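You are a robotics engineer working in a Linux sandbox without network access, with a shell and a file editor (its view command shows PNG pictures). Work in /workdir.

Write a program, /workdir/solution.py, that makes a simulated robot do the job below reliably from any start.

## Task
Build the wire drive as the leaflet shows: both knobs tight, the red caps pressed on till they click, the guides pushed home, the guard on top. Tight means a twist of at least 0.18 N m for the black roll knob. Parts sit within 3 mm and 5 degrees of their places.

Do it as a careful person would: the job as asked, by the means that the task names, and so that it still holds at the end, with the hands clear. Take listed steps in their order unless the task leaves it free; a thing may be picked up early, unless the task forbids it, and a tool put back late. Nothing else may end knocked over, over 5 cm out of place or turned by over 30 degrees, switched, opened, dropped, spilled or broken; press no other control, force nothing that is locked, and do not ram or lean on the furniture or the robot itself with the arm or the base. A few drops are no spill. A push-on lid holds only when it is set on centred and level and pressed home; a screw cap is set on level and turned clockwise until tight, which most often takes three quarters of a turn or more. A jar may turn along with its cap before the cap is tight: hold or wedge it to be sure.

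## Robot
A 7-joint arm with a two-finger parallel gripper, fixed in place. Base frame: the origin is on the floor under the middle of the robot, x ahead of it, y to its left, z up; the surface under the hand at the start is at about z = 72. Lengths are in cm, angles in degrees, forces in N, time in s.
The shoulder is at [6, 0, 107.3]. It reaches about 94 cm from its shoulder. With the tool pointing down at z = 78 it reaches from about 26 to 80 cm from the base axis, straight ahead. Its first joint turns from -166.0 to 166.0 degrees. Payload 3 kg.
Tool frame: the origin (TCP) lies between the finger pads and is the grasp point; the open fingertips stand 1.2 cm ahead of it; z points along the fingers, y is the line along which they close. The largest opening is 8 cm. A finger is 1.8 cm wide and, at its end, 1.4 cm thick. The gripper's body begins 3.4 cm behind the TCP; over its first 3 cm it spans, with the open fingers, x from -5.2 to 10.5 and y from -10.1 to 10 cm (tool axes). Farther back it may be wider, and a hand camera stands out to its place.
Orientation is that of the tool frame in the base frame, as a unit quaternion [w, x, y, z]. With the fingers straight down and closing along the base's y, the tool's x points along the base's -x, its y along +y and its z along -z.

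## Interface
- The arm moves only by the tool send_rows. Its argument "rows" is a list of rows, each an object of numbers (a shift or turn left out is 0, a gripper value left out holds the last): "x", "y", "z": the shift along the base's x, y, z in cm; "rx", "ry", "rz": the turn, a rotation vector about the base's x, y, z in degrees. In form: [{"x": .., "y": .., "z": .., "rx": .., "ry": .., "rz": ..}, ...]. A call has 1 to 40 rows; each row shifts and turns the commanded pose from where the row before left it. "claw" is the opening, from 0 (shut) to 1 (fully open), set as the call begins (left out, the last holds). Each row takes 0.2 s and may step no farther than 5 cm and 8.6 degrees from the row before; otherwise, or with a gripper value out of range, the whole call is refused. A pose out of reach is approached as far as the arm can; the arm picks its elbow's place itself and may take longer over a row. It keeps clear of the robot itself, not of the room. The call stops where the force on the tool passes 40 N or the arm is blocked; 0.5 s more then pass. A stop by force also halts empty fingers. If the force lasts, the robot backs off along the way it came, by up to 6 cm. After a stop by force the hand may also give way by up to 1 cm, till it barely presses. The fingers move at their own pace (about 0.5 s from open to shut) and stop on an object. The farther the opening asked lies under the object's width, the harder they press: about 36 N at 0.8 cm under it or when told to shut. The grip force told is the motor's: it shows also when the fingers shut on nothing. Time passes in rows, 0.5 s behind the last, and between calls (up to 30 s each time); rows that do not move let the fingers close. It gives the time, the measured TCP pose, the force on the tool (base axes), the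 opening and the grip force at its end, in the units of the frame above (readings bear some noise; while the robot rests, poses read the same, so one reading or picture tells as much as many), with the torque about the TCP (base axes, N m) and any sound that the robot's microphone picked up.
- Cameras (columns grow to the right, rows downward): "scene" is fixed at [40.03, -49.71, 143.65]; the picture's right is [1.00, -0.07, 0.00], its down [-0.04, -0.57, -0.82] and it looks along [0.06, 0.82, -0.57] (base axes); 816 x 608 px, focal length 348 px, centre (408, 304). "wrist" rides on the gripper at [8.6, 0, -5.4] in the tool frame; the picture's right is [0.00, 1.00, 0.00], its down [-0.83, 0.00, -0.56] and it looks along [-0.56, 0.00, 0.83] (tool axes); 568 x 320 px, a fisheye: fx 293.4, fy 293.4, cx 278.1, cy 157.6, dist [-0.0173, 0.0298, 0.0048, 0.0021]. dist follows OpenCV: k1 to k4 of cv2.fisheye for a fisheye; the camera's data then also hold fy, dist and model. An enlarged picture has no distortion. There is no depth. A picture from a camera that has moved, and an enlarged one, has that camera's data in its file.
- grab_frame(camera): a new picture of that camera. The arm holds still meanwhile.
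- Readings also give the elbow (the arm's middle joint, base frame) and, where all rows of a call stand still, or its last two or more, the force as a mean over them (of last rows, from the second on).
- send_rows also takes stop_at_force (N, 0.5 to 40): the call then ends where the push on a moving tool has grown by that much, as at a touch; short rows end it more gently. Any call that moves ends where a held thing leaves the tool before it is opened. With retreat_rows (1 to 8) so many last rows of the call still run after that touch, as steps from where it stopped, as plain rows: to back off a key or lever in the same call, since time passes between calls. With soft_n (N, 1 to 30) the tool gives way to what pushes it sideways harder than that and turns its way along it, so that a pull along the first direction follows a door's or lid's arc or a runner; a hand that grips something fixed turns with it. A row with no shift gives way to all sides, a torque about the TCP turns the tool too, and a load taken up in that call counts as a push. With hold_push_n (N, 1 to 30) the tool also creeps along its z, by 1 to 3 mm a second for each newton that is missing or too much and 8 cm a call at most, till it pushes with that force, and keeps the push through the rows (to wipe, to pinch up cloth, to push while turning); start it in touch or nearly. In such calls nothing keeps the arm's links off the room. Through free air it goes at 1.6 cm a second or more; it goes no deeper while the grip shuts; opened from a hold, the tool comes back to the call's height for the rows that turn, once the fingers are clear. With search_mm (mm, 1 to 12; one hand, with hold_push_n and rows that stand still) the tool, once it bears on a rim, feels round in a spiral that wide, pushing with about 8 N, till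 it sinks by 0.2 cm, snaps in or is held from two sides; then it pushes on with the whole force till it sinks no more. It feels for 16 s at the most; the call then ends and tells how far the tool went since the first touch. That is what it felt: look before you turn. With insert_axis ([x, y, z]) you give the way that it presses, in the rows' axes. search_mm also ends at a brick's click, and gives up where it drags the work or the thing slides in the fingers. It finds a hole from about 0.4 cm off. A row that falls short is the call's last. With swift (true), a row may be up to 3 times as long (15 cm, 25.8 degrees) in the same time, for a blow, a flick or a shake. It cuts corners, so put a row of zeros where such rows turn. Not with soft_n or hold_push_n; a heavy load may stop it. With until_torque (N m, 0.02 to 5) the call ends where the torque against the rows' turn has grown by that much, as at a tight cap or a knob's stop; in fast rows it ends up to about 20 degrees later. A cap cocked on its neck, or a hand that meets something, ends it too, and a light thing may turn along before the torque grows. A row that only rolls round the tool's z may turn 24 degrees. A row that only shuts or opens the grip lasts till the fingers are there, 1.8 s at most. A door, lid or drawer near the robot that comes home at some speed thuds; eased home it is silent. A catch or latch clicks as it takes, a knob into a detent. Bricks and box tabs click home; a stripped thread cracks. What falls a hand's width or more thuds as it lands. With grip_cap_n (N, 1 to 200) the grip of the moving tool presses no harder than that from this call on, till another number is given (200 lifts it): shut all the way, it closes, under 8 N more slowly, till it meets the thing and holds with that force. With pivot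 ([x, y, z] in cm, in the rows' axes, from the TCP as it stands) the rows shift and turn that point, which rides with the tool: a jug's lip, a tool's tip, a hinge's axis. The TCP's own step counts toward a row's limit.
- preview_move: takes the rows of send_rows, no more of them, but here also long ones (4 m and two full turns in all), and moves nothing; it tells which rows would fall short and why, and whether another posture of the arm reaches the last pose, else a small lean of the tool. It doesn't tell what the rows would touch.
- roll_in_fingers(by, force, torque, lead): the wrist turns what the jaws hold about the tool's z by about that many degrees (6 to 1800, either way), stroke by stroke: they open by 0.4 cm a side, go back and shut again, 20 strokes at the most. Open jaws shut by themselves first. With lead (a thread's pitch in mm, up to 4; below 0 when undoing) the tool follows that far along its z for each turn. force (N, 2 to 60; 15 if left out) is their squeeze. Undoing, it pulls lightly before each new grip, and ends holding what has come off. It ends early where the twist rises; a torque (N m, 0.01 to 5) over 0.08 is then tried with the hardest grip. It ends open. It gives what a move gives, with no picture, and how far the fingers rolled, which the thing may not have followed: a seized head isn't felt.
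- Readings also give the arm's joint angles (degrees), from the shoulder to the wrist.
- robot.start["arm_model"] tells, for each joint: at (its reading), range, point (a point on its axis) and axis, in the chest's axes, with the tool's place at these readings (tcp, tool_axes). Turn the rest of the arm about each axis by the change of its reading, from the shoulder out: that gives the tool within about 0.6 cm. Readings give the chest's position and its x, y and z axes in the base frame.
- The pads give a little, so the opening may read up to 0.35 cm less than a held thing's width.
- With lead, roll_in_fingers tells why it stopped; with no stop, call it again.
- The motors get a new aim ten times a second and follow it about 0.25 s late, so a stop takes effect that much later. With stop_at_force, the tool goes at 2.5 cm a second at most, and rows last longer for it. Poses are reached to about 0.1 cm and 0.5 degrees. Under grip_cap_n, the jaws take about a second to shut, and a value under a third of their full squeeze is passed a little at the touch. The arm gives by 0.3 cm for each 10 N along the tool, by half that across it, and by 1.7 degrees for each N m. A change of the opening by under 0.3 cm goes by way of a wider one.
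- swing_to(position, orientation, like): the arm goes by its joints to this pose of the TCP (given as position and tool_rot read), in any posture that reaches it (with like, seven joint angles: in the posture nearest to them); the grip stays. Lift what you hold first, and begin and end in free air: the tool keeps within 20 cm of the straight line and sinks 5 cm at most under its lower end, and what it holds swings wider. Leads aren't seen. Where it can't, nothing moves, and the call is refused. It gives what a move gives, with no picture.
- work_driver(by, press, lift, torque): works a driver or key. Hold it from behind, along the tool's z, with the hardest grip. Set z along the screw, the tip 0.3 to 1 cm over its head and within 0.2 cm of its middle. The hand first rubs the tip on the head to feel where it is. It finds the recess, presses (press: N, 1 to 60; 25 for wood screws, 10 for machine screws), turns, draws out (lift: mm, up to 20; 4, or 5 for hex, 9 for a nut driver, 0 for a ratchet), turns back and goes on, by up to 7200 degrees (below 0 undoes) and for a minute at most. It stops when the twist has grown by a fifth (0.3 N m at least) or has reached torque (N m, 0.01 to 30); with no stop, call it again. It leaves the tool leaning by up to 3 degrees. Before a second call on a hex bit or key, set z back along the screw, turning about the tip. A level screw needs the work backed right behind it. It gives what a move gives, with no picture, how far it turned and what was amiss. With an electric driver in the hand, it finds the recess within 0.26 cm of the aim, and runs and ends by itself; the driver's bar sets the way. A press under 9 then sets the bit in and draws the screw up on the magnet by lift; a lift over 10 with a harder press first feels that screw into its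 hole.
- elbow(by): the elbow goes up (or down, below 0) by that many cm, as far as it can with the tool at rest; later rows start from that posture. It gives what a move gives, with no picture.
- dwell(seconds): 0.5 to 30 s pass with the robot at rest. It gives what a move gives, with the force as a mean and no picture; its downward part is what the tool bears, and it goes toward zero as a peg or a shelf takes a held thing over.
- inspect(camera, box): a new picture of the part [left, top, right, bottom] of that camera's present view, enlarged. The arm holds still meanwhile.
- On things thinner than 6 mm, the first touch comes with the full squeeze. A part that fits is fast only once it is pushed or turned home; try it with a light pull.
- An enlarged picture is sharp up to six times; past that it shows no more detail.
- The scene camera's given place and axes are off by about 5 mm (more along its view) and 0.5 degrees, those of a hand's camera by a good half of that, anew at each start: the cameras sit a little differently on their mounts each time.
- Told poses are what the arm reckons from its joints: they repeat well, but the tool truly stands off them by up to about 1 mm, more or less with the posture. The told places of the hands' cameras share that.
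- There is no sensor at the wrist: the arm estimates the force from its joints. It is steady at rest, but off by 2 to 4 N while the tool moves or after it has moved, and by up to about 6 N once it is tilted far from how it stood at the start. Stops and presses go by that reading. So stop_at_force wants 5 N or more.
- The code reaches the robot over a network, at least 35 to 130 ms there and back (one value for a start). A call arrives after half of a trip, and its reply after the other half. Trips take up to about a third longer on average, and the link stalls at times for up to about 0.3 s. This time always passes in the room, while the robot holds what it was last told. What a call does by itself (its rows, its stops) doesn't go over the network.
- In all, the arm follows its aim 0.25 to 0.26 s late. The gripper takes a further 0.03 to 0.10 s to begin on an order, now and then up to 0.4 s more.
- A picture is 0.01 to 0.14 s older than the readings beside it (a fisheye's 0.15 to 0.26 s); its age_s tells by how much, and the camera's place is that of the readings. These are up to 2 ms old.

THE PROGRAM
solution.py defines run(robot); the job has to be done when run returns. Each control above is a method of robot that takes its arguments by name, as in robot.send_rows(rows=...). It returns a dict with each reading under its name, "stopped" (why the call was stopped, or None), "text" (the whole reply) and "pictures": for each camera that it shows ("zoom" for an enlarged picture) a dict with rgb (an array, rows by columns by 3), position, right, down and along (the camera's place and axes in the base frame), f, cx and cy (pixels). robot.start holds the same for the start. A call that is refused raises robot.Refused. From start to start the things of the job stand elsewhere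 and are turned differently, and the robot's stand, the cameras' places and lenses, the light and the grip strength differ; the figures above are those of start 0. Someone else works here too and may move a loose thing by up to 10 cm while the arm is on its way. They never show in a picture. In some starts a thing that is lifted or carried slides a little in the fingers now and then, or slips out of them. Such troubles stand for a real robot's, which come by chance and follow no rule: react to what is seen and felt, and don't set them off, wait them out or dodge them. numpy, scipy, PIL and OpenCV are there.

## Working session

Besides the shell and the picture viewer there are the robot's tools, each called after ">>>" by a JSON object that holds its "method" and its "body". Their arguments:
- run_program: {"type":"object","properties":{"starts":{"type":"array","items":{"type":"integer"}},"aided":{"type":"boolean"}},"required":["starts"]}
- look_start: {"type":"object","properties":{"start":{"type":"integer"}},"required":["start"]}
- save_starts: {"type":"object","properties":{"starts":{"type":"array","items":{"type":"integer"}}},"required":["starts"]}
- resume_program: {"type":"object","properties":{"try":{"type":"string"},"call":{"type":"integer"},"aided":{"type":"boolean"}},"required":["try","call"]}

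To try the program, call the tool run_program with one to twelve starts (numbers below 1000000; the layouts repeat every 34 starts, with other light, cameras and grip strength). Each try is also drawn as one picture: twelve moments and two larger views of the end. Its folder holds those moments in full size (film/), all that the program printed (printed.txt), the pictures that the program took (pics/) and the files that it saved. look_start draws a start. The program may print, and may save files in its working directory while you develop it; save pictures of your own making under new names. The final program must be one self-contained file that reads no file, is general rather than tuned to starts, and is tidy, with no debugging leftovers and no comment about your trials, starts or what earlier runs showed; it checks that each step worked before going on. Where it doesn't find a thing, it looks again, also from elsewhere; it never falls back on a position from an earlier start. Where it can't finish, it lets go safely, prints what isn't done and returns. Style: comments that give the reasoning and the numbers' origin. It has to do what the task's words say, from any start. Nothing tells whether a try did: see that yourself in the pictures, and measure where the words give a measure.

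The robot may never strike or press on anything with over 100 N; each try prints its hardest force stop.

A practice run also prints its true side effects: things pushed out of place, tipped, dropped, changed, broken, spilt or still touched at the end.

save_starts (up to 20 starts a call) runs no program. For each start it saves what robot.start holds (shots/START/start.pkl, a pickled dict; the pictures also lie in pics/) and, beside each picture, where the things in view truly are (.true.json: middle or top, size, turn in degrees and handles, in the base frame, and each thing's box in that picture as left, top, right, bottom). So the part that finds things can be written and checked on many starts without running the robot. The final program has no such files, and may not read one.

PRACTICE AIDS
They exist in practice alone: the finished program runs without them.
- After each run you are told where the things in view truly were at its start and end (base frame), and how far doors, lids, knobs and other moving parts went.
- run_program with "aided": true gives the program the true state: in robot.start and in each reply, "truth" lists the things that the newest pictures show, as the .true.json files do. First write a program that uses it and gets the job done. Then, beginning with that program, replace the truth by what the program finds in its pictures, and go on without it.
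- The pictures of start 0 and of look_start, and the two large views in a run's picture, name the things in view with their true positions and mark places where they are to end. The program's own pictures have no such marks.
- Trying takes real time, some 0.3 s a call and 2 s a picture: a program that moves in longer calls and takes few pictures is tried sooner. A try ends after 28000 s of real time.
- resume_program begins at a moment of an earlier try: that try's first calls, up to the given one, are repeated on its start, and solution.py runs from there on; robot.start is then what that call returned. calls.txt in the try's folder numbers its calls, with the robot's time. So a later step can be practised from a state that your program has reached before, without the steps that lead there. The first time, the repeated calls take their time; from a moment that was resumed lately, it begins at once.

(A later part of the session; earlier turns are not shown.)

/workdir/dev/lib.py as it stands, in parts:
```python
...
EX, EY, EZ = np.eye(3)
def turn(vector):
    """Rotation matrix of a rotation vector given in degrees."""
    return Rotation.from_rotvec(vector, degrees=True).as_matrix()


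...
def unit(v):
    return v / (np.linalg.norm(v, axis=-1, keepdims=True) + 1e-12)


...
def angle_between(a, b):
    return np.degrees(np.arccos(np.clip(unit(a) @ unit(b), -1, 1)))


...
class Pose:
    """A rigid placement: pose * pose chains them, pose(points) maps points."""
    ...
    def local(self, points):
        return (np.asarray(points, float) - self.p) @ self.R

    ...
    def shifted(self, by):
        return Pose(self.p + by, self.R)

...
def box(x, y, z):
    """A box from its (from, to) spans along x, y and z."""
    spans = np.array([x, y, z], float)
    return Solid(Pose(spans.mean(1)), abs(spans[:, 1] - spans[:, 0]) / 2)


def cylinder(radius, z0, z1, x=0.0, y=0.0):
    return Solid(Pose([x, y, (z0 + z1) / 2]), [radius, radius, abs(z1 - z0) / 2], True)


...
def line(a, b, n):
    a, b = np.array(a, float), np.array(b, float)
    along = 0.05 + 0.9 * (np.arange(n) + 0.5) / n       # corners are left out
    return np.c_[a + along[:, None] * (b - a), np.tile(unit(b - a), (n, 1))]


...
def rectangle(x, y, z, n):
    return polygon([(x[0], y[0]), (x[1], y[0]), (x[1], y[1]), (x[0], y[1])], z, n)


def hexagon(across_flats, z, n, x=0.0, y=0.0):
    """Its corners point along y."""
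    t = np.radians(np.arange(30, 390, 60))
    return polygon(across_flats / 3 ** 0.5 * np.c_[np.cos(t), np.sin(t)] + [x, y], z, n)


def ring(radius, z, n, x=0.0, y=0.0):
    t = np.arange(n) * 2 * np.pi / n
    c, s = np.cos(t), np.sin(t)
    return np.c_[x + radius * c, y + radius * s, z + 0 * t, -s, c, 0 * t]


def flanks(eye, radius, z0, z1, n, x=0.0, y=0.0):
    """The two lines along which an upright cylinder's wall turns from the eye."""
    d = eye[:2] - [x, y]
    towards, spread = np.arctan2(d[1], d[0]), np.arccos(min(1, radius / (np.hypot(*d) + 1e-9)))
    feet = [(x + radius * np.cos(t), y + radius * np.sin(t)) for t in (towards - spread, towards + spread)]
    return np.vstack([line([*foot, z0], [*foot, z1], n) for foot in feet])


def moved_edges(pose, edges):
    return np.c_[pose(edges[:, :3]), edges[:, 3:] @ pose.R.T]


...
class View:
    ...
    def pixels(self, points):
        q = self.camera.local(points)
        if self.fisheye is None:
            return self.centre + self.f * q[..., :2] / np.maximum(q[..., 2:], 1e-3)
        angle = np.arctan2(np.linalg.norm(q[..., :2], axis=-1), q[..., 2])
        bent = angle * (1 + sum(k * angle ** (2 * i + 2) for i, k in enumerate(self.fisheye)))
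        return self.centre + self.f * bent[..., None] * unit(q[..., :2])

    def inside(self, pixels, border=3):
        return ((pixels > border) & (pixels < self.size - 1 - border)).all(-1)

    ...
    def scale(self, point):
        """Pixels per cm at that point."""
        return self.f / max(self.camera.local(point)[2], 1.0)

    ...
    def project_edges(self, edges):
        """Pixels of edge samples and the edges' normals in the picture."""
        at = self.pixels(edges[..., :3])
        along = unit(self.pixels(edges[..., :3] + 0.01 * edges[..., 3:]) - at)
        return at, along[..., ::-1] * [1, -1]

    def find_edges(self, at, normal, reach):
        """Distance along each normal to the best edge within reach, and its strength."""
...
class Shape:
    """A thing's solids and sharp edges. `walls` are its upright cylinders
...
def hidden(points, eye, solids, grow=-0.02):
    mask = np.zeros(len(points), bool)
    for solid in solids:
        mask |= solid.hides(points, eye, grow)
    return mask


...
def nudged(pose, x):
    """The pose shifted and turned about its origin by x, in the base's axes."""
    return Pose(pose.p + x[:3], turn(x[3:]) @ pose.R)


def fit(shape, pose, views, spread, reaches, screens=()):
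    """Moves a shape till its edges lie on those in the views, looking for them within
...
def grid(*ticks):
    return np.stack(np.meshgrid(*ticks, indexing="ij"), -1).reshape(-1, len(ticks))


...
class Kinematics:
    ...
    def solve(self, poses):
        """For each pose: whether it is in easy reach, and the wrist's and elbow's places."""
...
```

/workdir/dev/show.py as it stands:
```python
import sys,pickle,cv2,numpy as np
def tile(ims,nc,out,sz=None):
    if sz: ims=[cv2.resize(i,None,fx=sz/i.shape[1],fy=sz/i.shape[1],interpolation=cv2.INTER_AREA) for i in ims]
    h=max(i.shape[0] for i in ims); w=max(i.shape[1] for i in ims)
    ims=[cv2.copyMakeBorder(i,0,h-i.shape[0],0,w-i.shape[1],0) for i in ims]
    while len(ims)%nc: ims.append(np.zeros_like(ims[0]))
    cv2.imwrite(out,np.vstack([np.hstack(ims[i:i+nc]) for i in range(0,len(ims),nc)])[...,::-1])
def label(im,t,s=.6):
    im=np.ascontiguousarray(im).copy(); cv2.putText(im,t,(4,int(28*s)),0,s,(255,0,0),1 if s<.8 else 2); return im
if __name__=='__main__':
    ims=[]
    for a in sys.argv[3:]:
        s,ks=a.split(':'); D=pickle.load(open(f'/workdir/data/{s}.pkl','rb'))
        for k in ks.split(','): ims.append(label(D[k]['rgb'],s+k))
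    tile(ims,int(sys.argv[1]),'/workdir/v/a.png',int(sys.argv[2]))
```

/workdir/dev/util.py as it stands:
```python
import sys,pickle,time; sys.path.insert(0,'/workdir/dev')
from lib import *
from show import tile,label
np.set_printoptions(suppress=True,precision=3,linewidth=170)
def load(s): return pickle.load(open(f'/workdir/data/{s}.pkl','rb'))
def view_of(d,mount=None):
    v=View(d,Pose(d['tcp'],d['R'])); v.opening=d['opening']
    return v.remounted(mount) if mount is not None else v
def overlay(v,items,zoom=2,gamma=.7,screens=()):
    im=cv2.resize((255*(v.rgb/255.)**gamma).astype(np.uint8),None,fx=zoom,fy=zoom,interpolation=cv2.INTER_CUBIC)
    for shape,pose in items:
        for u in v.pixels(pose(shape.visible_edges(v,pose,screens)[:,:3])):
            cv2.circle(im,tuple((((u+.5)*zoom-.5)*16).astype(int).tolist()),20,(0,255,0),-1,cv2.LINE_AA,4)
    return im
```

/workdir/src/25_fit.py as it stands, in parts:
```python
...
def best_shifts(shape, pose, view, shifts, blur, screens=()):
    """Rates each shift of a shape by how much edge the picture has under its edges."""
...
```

View /workdir/v/a.png

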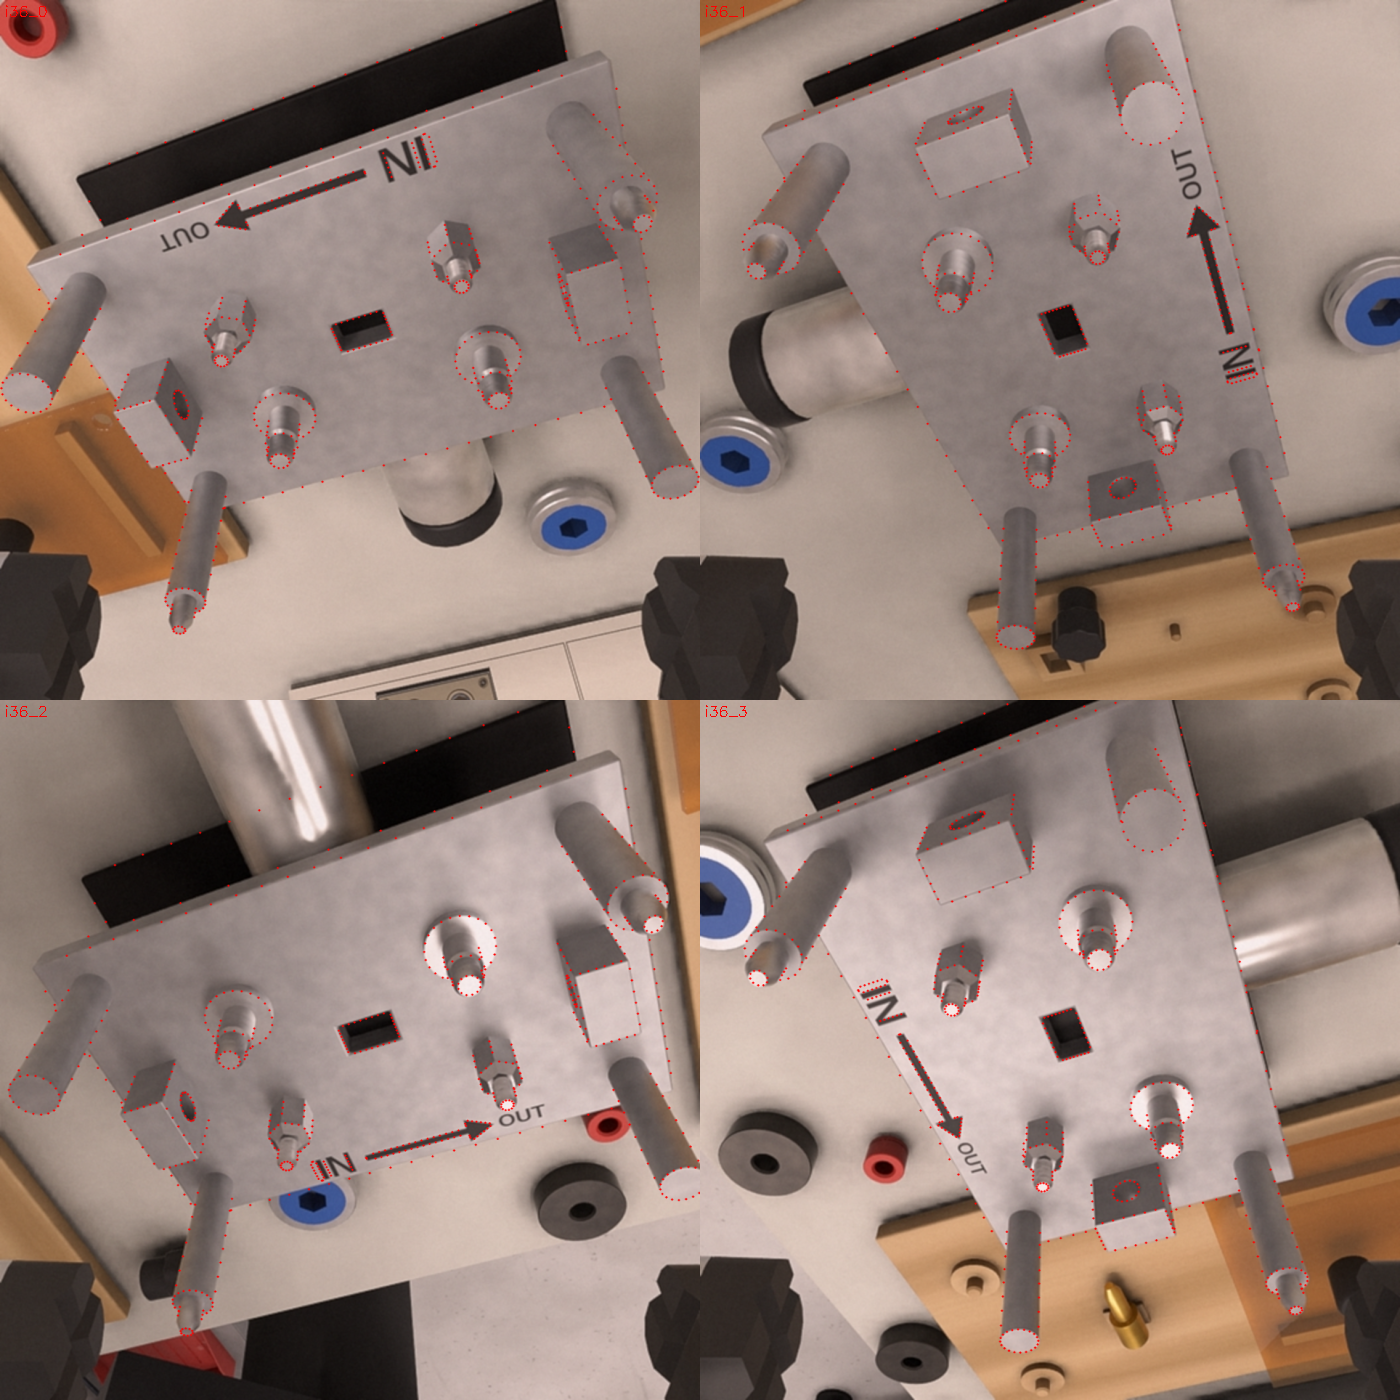

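```bash
cd /workdir
cat >> dev/util.py <<'E'
FM={36:[0.391,-0.491,-0.48],37:[0.336,-0.133,-0.464],42:[0.282,-0.008,0.042],44:[-0.316,0.275,-0.205],46:[-0.053,-0.291,0.321],52:[0.189,0.07,-0.444]}
FR={36:[0.151,-0.132,-0.018],37:[0.076,-0.134,0.026],42:[0.143,-0.128,0.016],44:[-0.073,0.105,-0.043],46:[0.336,-0.014,0.016],52:[-0.005,0.103,0.026]}
HH={36:[51.602,20.173,78.2,-46.066],37:[18.441,54.652,78.2,-23.493],42:[25.439,51.7,78.2,-0.341],44:[13.772,56.223,78.2,-10.977],46:[23.944,50.685,78.2,-0.049],52:[51.519,27.684,78.2,-40.256]}
def mount_of(s):
    e=np.array([8.6,0,-5.4]); return Pose(e+FM[s],turn(FR[s]))*Pose(-e)
E
cat > dev/col.py <<'E'
from util import *
import matplotlib
E
python3 - <<'E'
import sys; sys.path.insert(0,'/workdir/dev')
from util import *
ims=[]
for s in [36,37,42,46,52]:
    D=load(s)
    for k in D:
        if k[0]=='p' and k[-1]=='0' and 'amber' not in D[k]['thing']['name']: ims.append(label(D[k]['rgb'][84:484,84:484],f"{s}{k[1:3]} t{D[k]['thing']['tilt']}",1.2))
print(len(ims))
tile(ims,10,'/workdir/v/a.png',170)
E
```

```text
65
```

View /workdir/v/a.png

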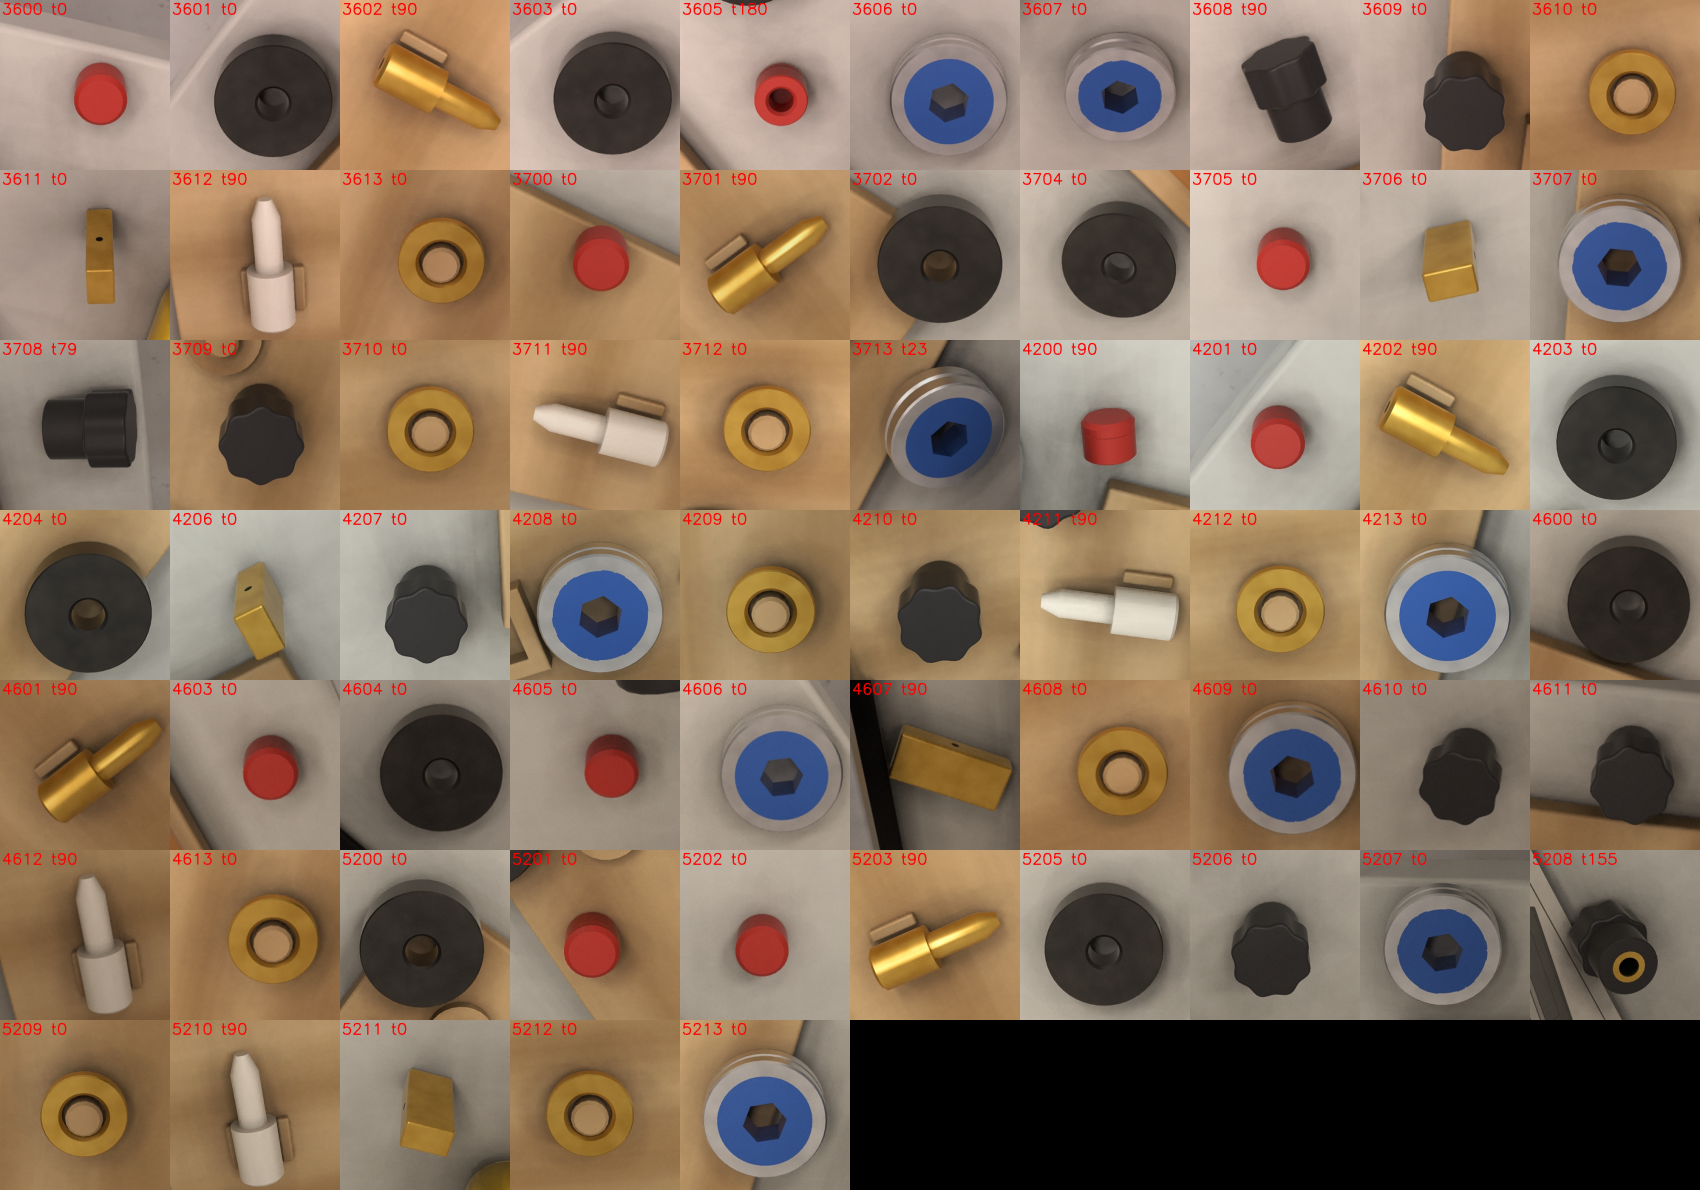

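```bash
cd /workdir && cat > dev/idp.py <<'E'
from util import *
from scipy.optimize import minimize
def lobes(r0,amp,z,n=48):
    t=np.arange(n)*2*np.pi/n; r=r0+amp*np.cos(8*t); dr=-8*amp*np.sin(8*t)
    c,s=np.cos(t),np.sin(t)
    return np.c_[r*c,r*s,z+0*t,unit(np.c_[dr*c-r*s,dr*s+r*c,0*t])]
def mk(name,p):
    g=type('o',(),p)
    if name=='washer': return Shape([],[ring(g.r,z,36) for z in(-g.h,g.h)]+[ring(g.c,z,24) for z in(-g.h,g.h)],[(g.r,-g.h,g.h)])
    if name=='blue': return Shape([],[e for z in(-g.h,g.h) for e in (ring(g.r,z,48),hexagon(g.af,z*.6/g.h,5))],[(g.r,-g.h,g.h)])
    if name=='black': return Shape([],[e for z in(-g.h,g.h) for e in (ring(g.r,z,48),ring(g.c,z,20))],[(g.r,-g.h,g.h)])
    if name=='knob': return Shape([cylinder(g.r0,g.z0,g.h)],[ring(g.r,-g.h,36),ring(g.c,-g.h,12),lobes(g.r0,g.amp,g.z0),lobes(g.r0,g.amp,g.h)],[(g.r,-g.h,g.z0)])
    if name=='cap': return Shape([],[ring(g.r,-g.h,36),ring(g.r1,g.h1,36),ring(g.c,-g.h,16)],[(g.r,-g.h,g.h1)])
    if name=='block':
        t=np.arange(8)*np.pi/4
        return Shape([box((-g.a,g.a),(-g.b,g.b),(-g.h,g.h))],[rectangle((-g.a,g.a),(-g.b,g.b),z,6) for z in(-g.h,g.h)]+[line([x,y,-g.h],[x,y,g.h],12) for x in(-g.a,g.a) for y in(-g.b,g.b)]+[np.c_[x+0*t,g.c*np.cos(t),g.zc+g.c*np.sin(t),0*t,-np.sin(t),np.cos(t)] for x in(-g.a,g.a)])
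    if name=='guide': return Shape([],[ring(g.r,g.h,28),ring(g.r,g.z0,28),ring(g.rt,-g.h,12)],[(g.r,g.z0,g.h),(g.rs,g.zs,g.z0)])
PAR=dict(washer=dict(r=1.4,h=.2,c=.85),blue=dict(r=2.,h=.6,af=1.25),black=dict(r=2.,h=.6,c=.6),knob=dict(r0=1.24,amp=.06,z0=0.,h=1.4,r=1.,c=.5),cap=dict(r=.9,h=.7,r1=.87,h1=.7,c=.5),block=dict(a=.8,b=.5,h=1.9,c=.1,zc=0.),guide=dict(r=.75,h=2.15,z0=.15,rt=.2,rs=.42,zs=-1.5))
KEY={'washer':'washer','blue':'blue drive','black':'pressure','knob':'knob','cap':'cap','block':'block','guide':'let guide'}
def items(name):
    for s in FM:
        D=load(s); M=mount_of(s)
        for k in D:
            if k[0]=='p' and k[-1]=='0' and KEY[name] in D[k]['thing']['name']:
                yield s,k,D[k]['thing'],[view_of(D[q],M) for q in (k,k[:-1]+'1') if q in D]
if __name__=='__main__':
  out={}; ims=[]
  for name in PAR:
    sh=mk(name,PAR[name]); res=[]
    for s,k,t,V in items(name):
        best=None
        for az in ([0] if t['tilt'] in (0,180) else range(0,360,30)):
          for sp in {'blue':[0,15,30,45],'knob':[0,15,30],'block':[0,90] if t['tilt'] else range(0,180,20)}.get(name,[0]):
            P=Pose(t['centre'],turn(EZ*az)@turn(EY*t['tilt'])@turn(EZ*sp))
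            tl=0 if t['tilt'] in(0,180) else 20
            P,a=fit(sh,P,V,[.3,.3,.3 if tl else .03,tl,tl,20],[.3,.2,.15,.1,.06,.04])
            if best is None or a>best[1]: best=P,a
        res.append((s,k,*best)); 
        print(name,s,k,t['tilt'],round(best[1],2),best[0].p-t['centre'],round(angle_between(best[0].axis,EZ)),'yaw',t['yaw'],round(best[0].yaw))
        if len(res) in(1,4,5): ims.append(overlay(V[0],[(sh,best[0])],1)[84:484,84:484])
    out[name]=res
  pickle.dump(out,open('data/parts.pk','wb')); tile(ims,6,'v/a.png',280)
E
time python3 dev/idp.py | awk '{print}' | cut -c1-90 | pr -2 -t -w 170
```

```text
washer 36 p10_0 0 0.64 [ 0.119	0.165 -0.006] 0 yaw -48.0 0			     knob 37 p09_0 0 0.51 [ 0.042  0.072 -0.001] 0 yaw -168.0 13
washer 36 p13_0 0 0.6 [ 0.112  0.031 -0.004] 0 yaw -48.0 0			     knob 42 p07_0 0 0.49 [ 0.101 -0.026 -0.003] 0 yaw -5.0 -1
washer 37 p10_0 0 0.52 [ 0.034	0.166 -0.01 ] 0 yaw 1.0 0			     knob 42 p10_0 0 0.51 [ 0.156 -0.115 -0.003] 0 yaw -76.0 17
washer 37 p12_0 0 0.68 [ 0.038	0.221 -0.011] 0 yaw 1.0 0			     knob 44 p06_0 0 0.52 [-0.14  -0.027 -0.   ] 0 yaw 121.0 32
washer 42 p09_0 0 0.65 [ 0.003	0.022 -0.011] 0 yaw 0.0 0			     knob 44 p07_0 90 0.51 [-0.025 -0.074  0.163] 89 yaw 87.0 63
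washer 42 p12_0 0 0.67 [ 0.132 -0.095 -0.017] 0 yaw 0.0 0			     knob 46 p10_0 0 0.5 [ 0.039  0.12	-0.002] 0 yaw -98.0 -7
washer 44 p09_0 0 0.55 [-0.009	0.02  -0.013] 0 yaw 0.0 0			     knob 46 p11_0 0 0.58 [-0.032 -0.025 -0.003] 0 yaw -122.0 17
washer 44 p13_0 0 0.55 [-0.038 -0.026 -0.011] 0 yaw 0.0 0			     knob 52 p06_0 0 0.59 [-0.059  0.174 -0.009] 0 yaw -92.0 -2
washer 46 p08_0 0 0.67 [-0.029	0.098 -0.011] 0 yaw -2.0 0			     knob 52 p08_0 155 0.48 [-0.045  0.187  0.172] 156 yaw 146.0 145
washer 46 p13_0 0 0.48 [ 0.008	0.056 -0.007] 0 yaw -2.0 0			     cap 36 p00_0 0 0.43 [ 0.167 -0.024 -0.   ] 0 yaw -140.0 0
washer 52 p09_0 0 0.66 [ 0.042	0.136 -0.009] 0 yaw -45.0 0			     cap 36 p05_0 180 0.45 [ 0.044 -0.025 -0.011] 180 yaw 37.0 -180
washer 52 p12_0 0 0.7 [-0.172  0.1   -0.01 ] 0 yaw -45.0 0			     cap 37 p00_0 0 0.46 [ 0.095 -0.041	 0.   ] 0 yaw 149.0 0
blue 36 p06_0 0 0.68 [ 0.244  0.232 -0.009] 0 yaw 117.0 -3			     cap 37 p05_0 0 0.5 [-0.063 -0.03  -0.   ] 0 yaw -126.0 0
blue 36 p07_0 0 0.61 [ 0.163  0.098 -0.005] 0 yaw -47.0 13			     cap 42 p00_0 90 0.38 [ 0.109  0.02	 -0.197] 94 yaw 20.0 116
blue 37 p07_0 0 0.64 [ 0.116  0.065 -0.011] 0 yaw 91.0 31			     cap 42 p01_0 0 0.52 [ 0.003 -0.035	 0.001] 0 yaw -84.0 0
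blue 37 p13_0 23 0.56 [-0.03   0.124 -0.206] 23 yaw -26.0 155			     cap 44 p00_0 180 0.5 [-0.018 -0.049 -0.   ] 180 yaw 70.0 -180
blue 42 p08_0 0 0.69 [ 0.146 -0.143 -0.015] 0 yaw -177.0 62			     cap 44 p04_0 0 0.44 [-0.105 -0.016 -0.001] 0 yaw -75.0 0
blue 42 p13_0 0 0.71 [ 0.091 -0.045 -0.013] 0 yaw -57.0 3			     cap 46 p03_0 0 0.53 [-0.121 -0.079	 0.   ] 0 yaw -158.0 0
blue 44 p10_0 0 0.68 [-0.138 -0.098 -0.013] 0 yaw -38.0 21			     cap 46 p05_0 0 0.49 [-0.094 -0.113 -0.   ] 0 yaw -83.0 0
blue 44 p12_0 0 0.7 [-0.11  -0.05  -0.008] 0 yaw 72.0 12			     cap 52 p01_0 0 0.52 [ 0.079 -0.008	 0.   ] 0 yaw -19.0 0
blue 46 p06_0 0 0.67 [ 0.044  0.015 -0.012] 0 yaw -150.0 31			     cap 52 p02_0 0 0.43 [-0.063  0.102	 0.   ] 0 yaw 137.0 0
blue 46 p09_0 0 0.62 [-0.004  0.065 -0.008] 0 yaw -103.0 19			     block 36 p11_0 0 0.65 [0.165 0.218 0.022] 0 yaw 59.0 59
blue 52 p07_0 0 0.76 [ 0.068  0.094 -0.011] 0 yaw -63.0 57			     block 37 p06_0 0 0.6 [ 0.029  0.101 -0.024] 0 yaw 69.0 70
blue 52 p13_0 0 0.67 [-0.033  0.172 -0.008] 0 yaw 71.0 10			     block 42 p06_0 0 0.54 [ 0.046 -0.042 -0.009] 0 yaw 178.0 -6
black 36 p01_0 0 0.74 [0.114 0.026 0.014] 0 yaw -80.0 0				     block 44 p08_0 0 0.46 [ 0.041 -0.097  0.01 ] 0 yaw -171.0 10
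black 36 p03_0 0 0.75 [ 0.016  0.01  -0.013] 0 yaw 100.0 0			     block 46 p07_0 90 0.58 [ 0.029  0.086 -0.217] 90 yaw 63.0 63
black 37 p02_0 0 0.63 [ 0.098  0.089 -0.026] 0 yaw 167.0 0			     block 52 p11_0 0 0.43 [-0.156  0.094 -0.008] 0 yaw 131.0 133
black 37 p04_0 0 0.53 [ 0.046  0.118 -0.003] 0 yaw -95.0 0			     guide 36 p02_0 90 0.39 [ 0.024  0.036 -0.009] 92 yaw -135.0 146
black 42 p03_0 0 0.6 [ 0.083 -0.03  -0.011] 0 yaw -170.0 0			     guide 36 p12_0 90 0.51 [ 0.227  0.136 -0.038] 91 yaw 42.0 -53
black 42 p04_0 0 0.69 [ 0.103 -0.101 -0.03 ] 0 yaw -49.0 0			     guide 37 p01_0 90 0.54 [ 0.038  0.072 -0.162] 94 yaw -90.0 -179
black 44 p01_0 31 0.57 [-0.045 -0.099  0.175] 31 yaw 178.0 -60			     guide 37 p11_0 90 0.66 [ 0.07   0.152 -0.082] 91 yaw 90.0 0
black 44 p05_0 0 0.66 [ 0.092  0.026 -0.011] 0 yaw 8.0 0			     guide 42 p02_0 90 0.53 [ 0.093 -0.009  0.111] 94 yaw -90.0 -179
black 46 p00_0 0 0.67 [ 0.042  0.077 -0.026] 0 yaw -127.0 0			     guide 42 p11_0 90 0.62 [ 0.063 -0.13   0.027] 90 yaw 90.0 180
black 46 p04_0 0 0.57 [ 0.027  0.    -0.013] 0 yaw -47.0 0			     guide 44 p02_0 90 0.53 [-0.022 -0.043  0.266] 94 yaw -92.0 180
black 52 p00_0 0 0.7 [ 0.007  0.149 -0.027] 0 yaw 110.0 0			     guide 44 p11_0 90 0.56 [-0.075 -0.113  0.264] 89 yaw 90.0 180
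black 52 p05_0 0 0.71 [ 0.095  0.111 -0.025] 0 yaw 41.0 0			     guide 46 p01_0 90 0.49 [-0.124  0.05  -0.146] 92 yaw -92.0 -180
knob 36 p08_0 90 0.66 [ 0.167  0.094 -0.055] 90 yaw -139.0 41			     guide 46 p12_0 90 0.6 [-0.054  0.155 -0.131] 91 yaw 88.0 -1
knob 36 p09_0 0 0.63 [ 0.101  0.08  -0.01 ] 0 yaw -19.0 25			     guide 52 p03_0 90 0.57 [-0.068  0.091  0.327] 90 yaw -144.0 -57
knob 37 p08_0 79 0.59 [ 0.027  0.162 -0.27 ] 79 yaw -180.0 -45			     guide 52 p10_0 90 0.57 [-0.112  0.054  0.231] 89 yaw 45.0 125
real	0m10.643s
user	0m10.283s
sys	0m0.434s
```

View /workdir/v/a.png

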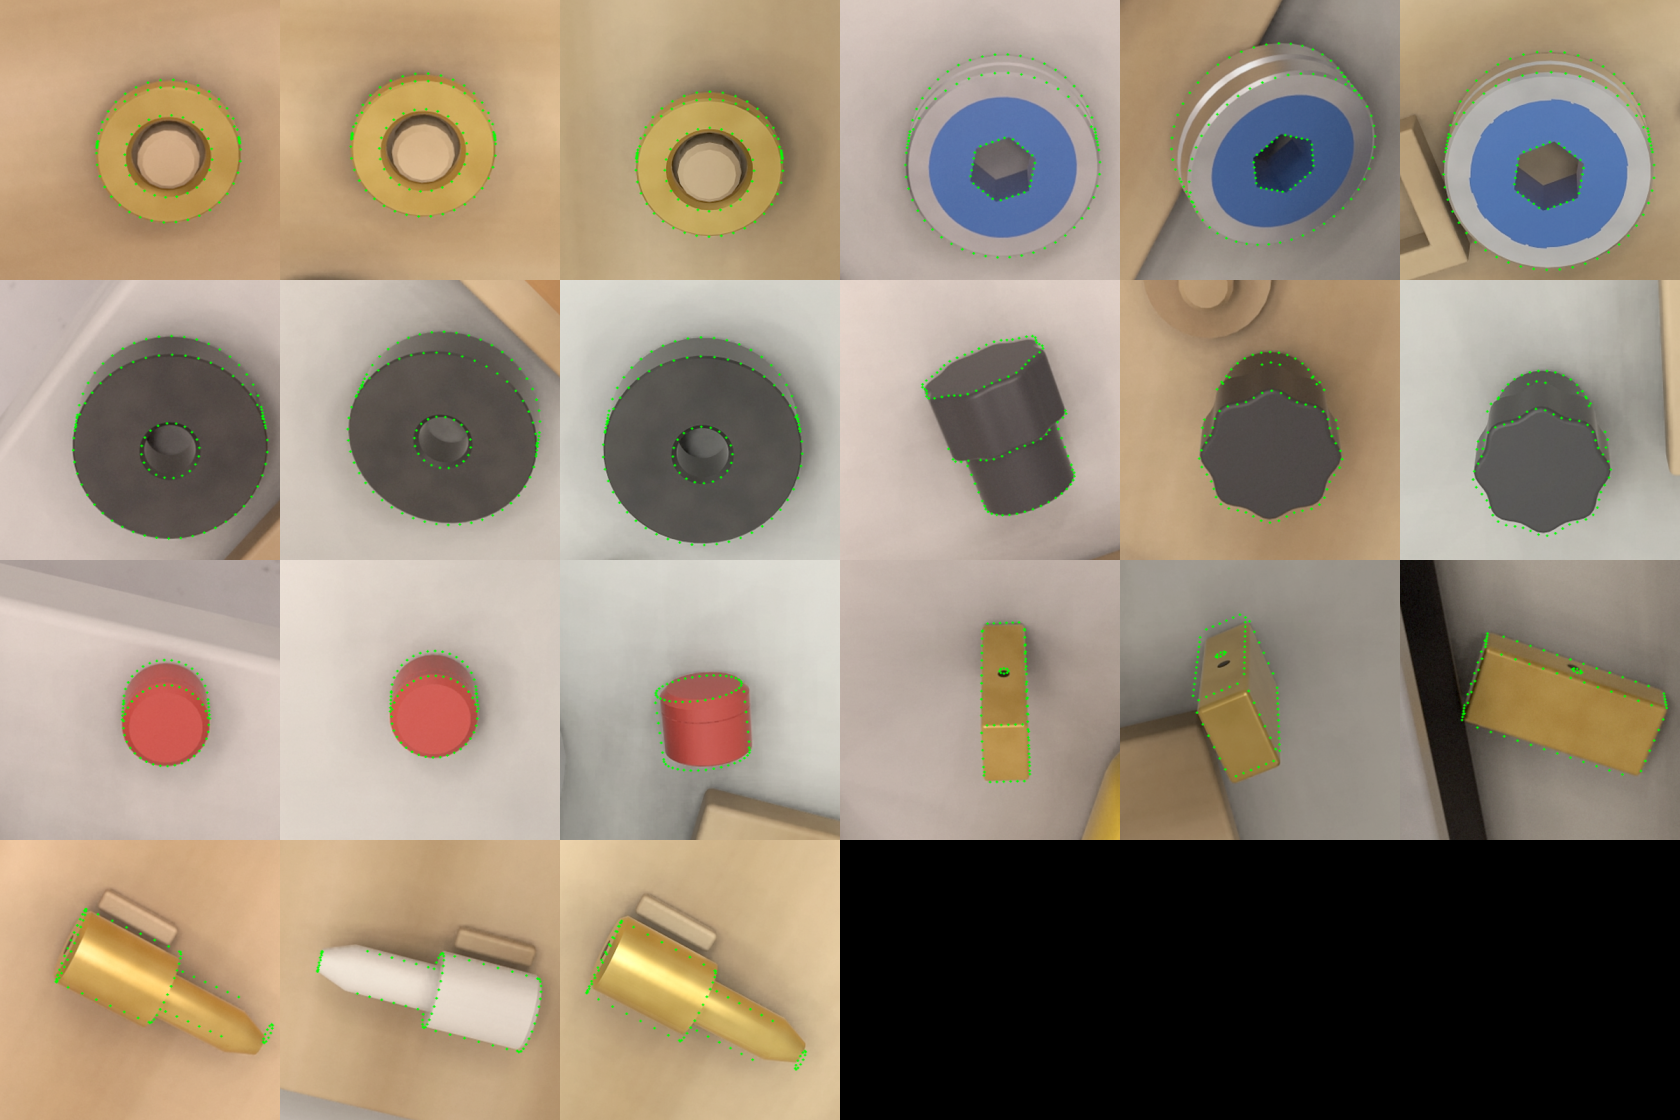

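```bash
cd /workdir && cat > dev/idp2.py <<'E'
from idp import *
def all_edges(sh,eye): return np.vstack([sh.edges]+[flanks(eye,r,z0,z1,6,x,y) for r,z0,z1,x,y in sh.walls])
def identify(mk,par,free,obs,reaches=(.1,.07,.05,.04,.03,.03)):
    # obs: [view,pose,spread,screens]
    par=dict(par)
    for reach in reaches:
        sh=mk(par); shs=[mk({**par,k:par[k]+1e-3}) for k in free]
        A=np.eye(len(free))/.2**2; b=np.zeros(len(free)); ag=[]
        for o in obs:
            v,P,sp,scr=o; P,a=fit(sh,P,[v],sp,[reach*1.5,reach],scr); o[1]=P; ag.append(a)
            eye=P.local(v.eye); E=all_edges(sh,eye); ok=~hidden(E[:,:3],eye,sh.solids)&v.inside(v.pixels(P(E[:,:3])))&~hidden(P(E[:,:3]),v.eye,scr,.05)
            at,n=v.project_edges(moved_edges(P,E[ok])); R=max(2.5,reach*v.scale(P.p)); off,st=v.find_edges(at,n,R); w=np.clip((st-.08)/.3,0,1)/(1+(off/(R/3))**2)**2*.3
            J=np.array([((v.pixels(nudged(P,1e-3*e)(E[ok,:3]))-at)*n).sum(1)/1e-3 for e in np.eye(6)]).T
            K=np.array([((v.pixels(P(all_edges(s2,eye)[ok,:3]))-at)*n).sum(1)/1e-3 for s2 in shs]).T
            H=np.linalg.inv(J.T@(J*w[:,None])+np.diag(np.maximum(sp,1e-5)**-2.)); C=K.T@(J*w[:,None])
            A+=K.T@(K*w[:,None])-C@H@C.T; b+=K.T@(w*off)-C@H@(J.T@(w*off))
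        for k,d in zip(free,np.linalg.solve(A,b)): par[k]+=d
    return par,np.array(ag)
if __name__=='__main__':
    R=pickle.load(open('data/parts.pk','rb')); ims=[]
    PAR['cap'].update(r1=.8,h1=.7,r=.88); 
    for name in PAR:
        obs=[]
        for (s,k,t,V),(_,_,P,a) in zip(items(name),R[name]):
            flat=t['tilt'] in(0,180)
            for v in V:
                P0=Pose([*P.p[:2],t['centre'][2]+(.04 if name=='guide' else 0)],P.R); sp=np.array([.3,.3,0 if flat or name=='guide' else .3]+[0 if flat else 10]*2+[20])
                g=np.arange(-.3,.31,.03); G=grid(g,g,[0]); sh=mk(name,PAR[name]); P0=P0.shifted(G[best_shifts(sh,P0,v,G,.03).argmax()])
                obs.append([v,P0,sp,()])
        par,ag=identify(lambda p:mk(name,p),PAR[name],[k for k in PAR[name] if k!='zs'],obs)
        print(name,{k:round(float(x),3) for k,x in par.items()},ag.round(2))
        for i in np.argsort(ag)[[0,len(ag)//2,-1]]: ims.append(overlay(obs[i][0],[(mk(name,par),obs[i][1])],2)[234:900,234:900])
    tile(ims,6,'v/a.png',290)
E
time python3 dev/idp2.py
```

```text
washer {'r': 1.377, 'h': 0.212, 'c': 0.824} [0.75 0.77 0.75 0.75 0.75 0.72 0.73 0.74 0.71 0.74 0.76 0.76]
blue {'r': 1.997, 'h': 0.532, 'af': 1.231} [0.81 0.79 0.8  0.82 0.88 0.8  0.83 0.81 0.83 0.69 0.84 0.81 0.82]
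black {'r': 1.994, 'h': 0.569, 'c': 0.62} [0.62 0.81 0.83 0.81 0.84 0.86 0.85 0.84 0.78 0.82 0.79 0.86 0.83]
knob {'r0': 1.219, 'amp': 0.061, 'z0': 0.004, 'h': 1.38, 'r': 0.982, 'c': 0.529} [0.71 0.84 0.72 0.74 0.74 0.62 0.71 0.74 0.7  0.81 0.63 0.66 0.74 0.67 0.65 0.76]
cap {'r': 0.896, 'h': 0.692, 'r1': 0.783, 'h1': 0.748, 'c': 0.52} [0.65 0.88 0.84 0.58 0.69 0.48 0.54 0.73 0.85 0.85 0.58 0.64 0.59 0.69 0.64]
block {'a': 0.784, 'b': 0.489, 'h': 1.899, 'c': 0.12, 'zc': 0.014} [0.81 0.66 0.78 0.82 0.61 0.78 0.74 0.79 0.75 0.52 0.75 0.75]
guide {'r': 0.753, 'h': 2.144, 'z0': 0.16, 'rt': 0.2, 'rs': 0.453, 'zs': -1.5} [0.58 0.77 0.83 0.8  0.7  0.59 0.85 0.83 0.61 0.76 0.81 0.84 0.63 0.77 0.84 0.82 0.65 0.56 0.83 0.82 0.76 0.63 0.82 0.83]
real	0m4.568s
user	0m4.374s
sys	0m0.393s
```

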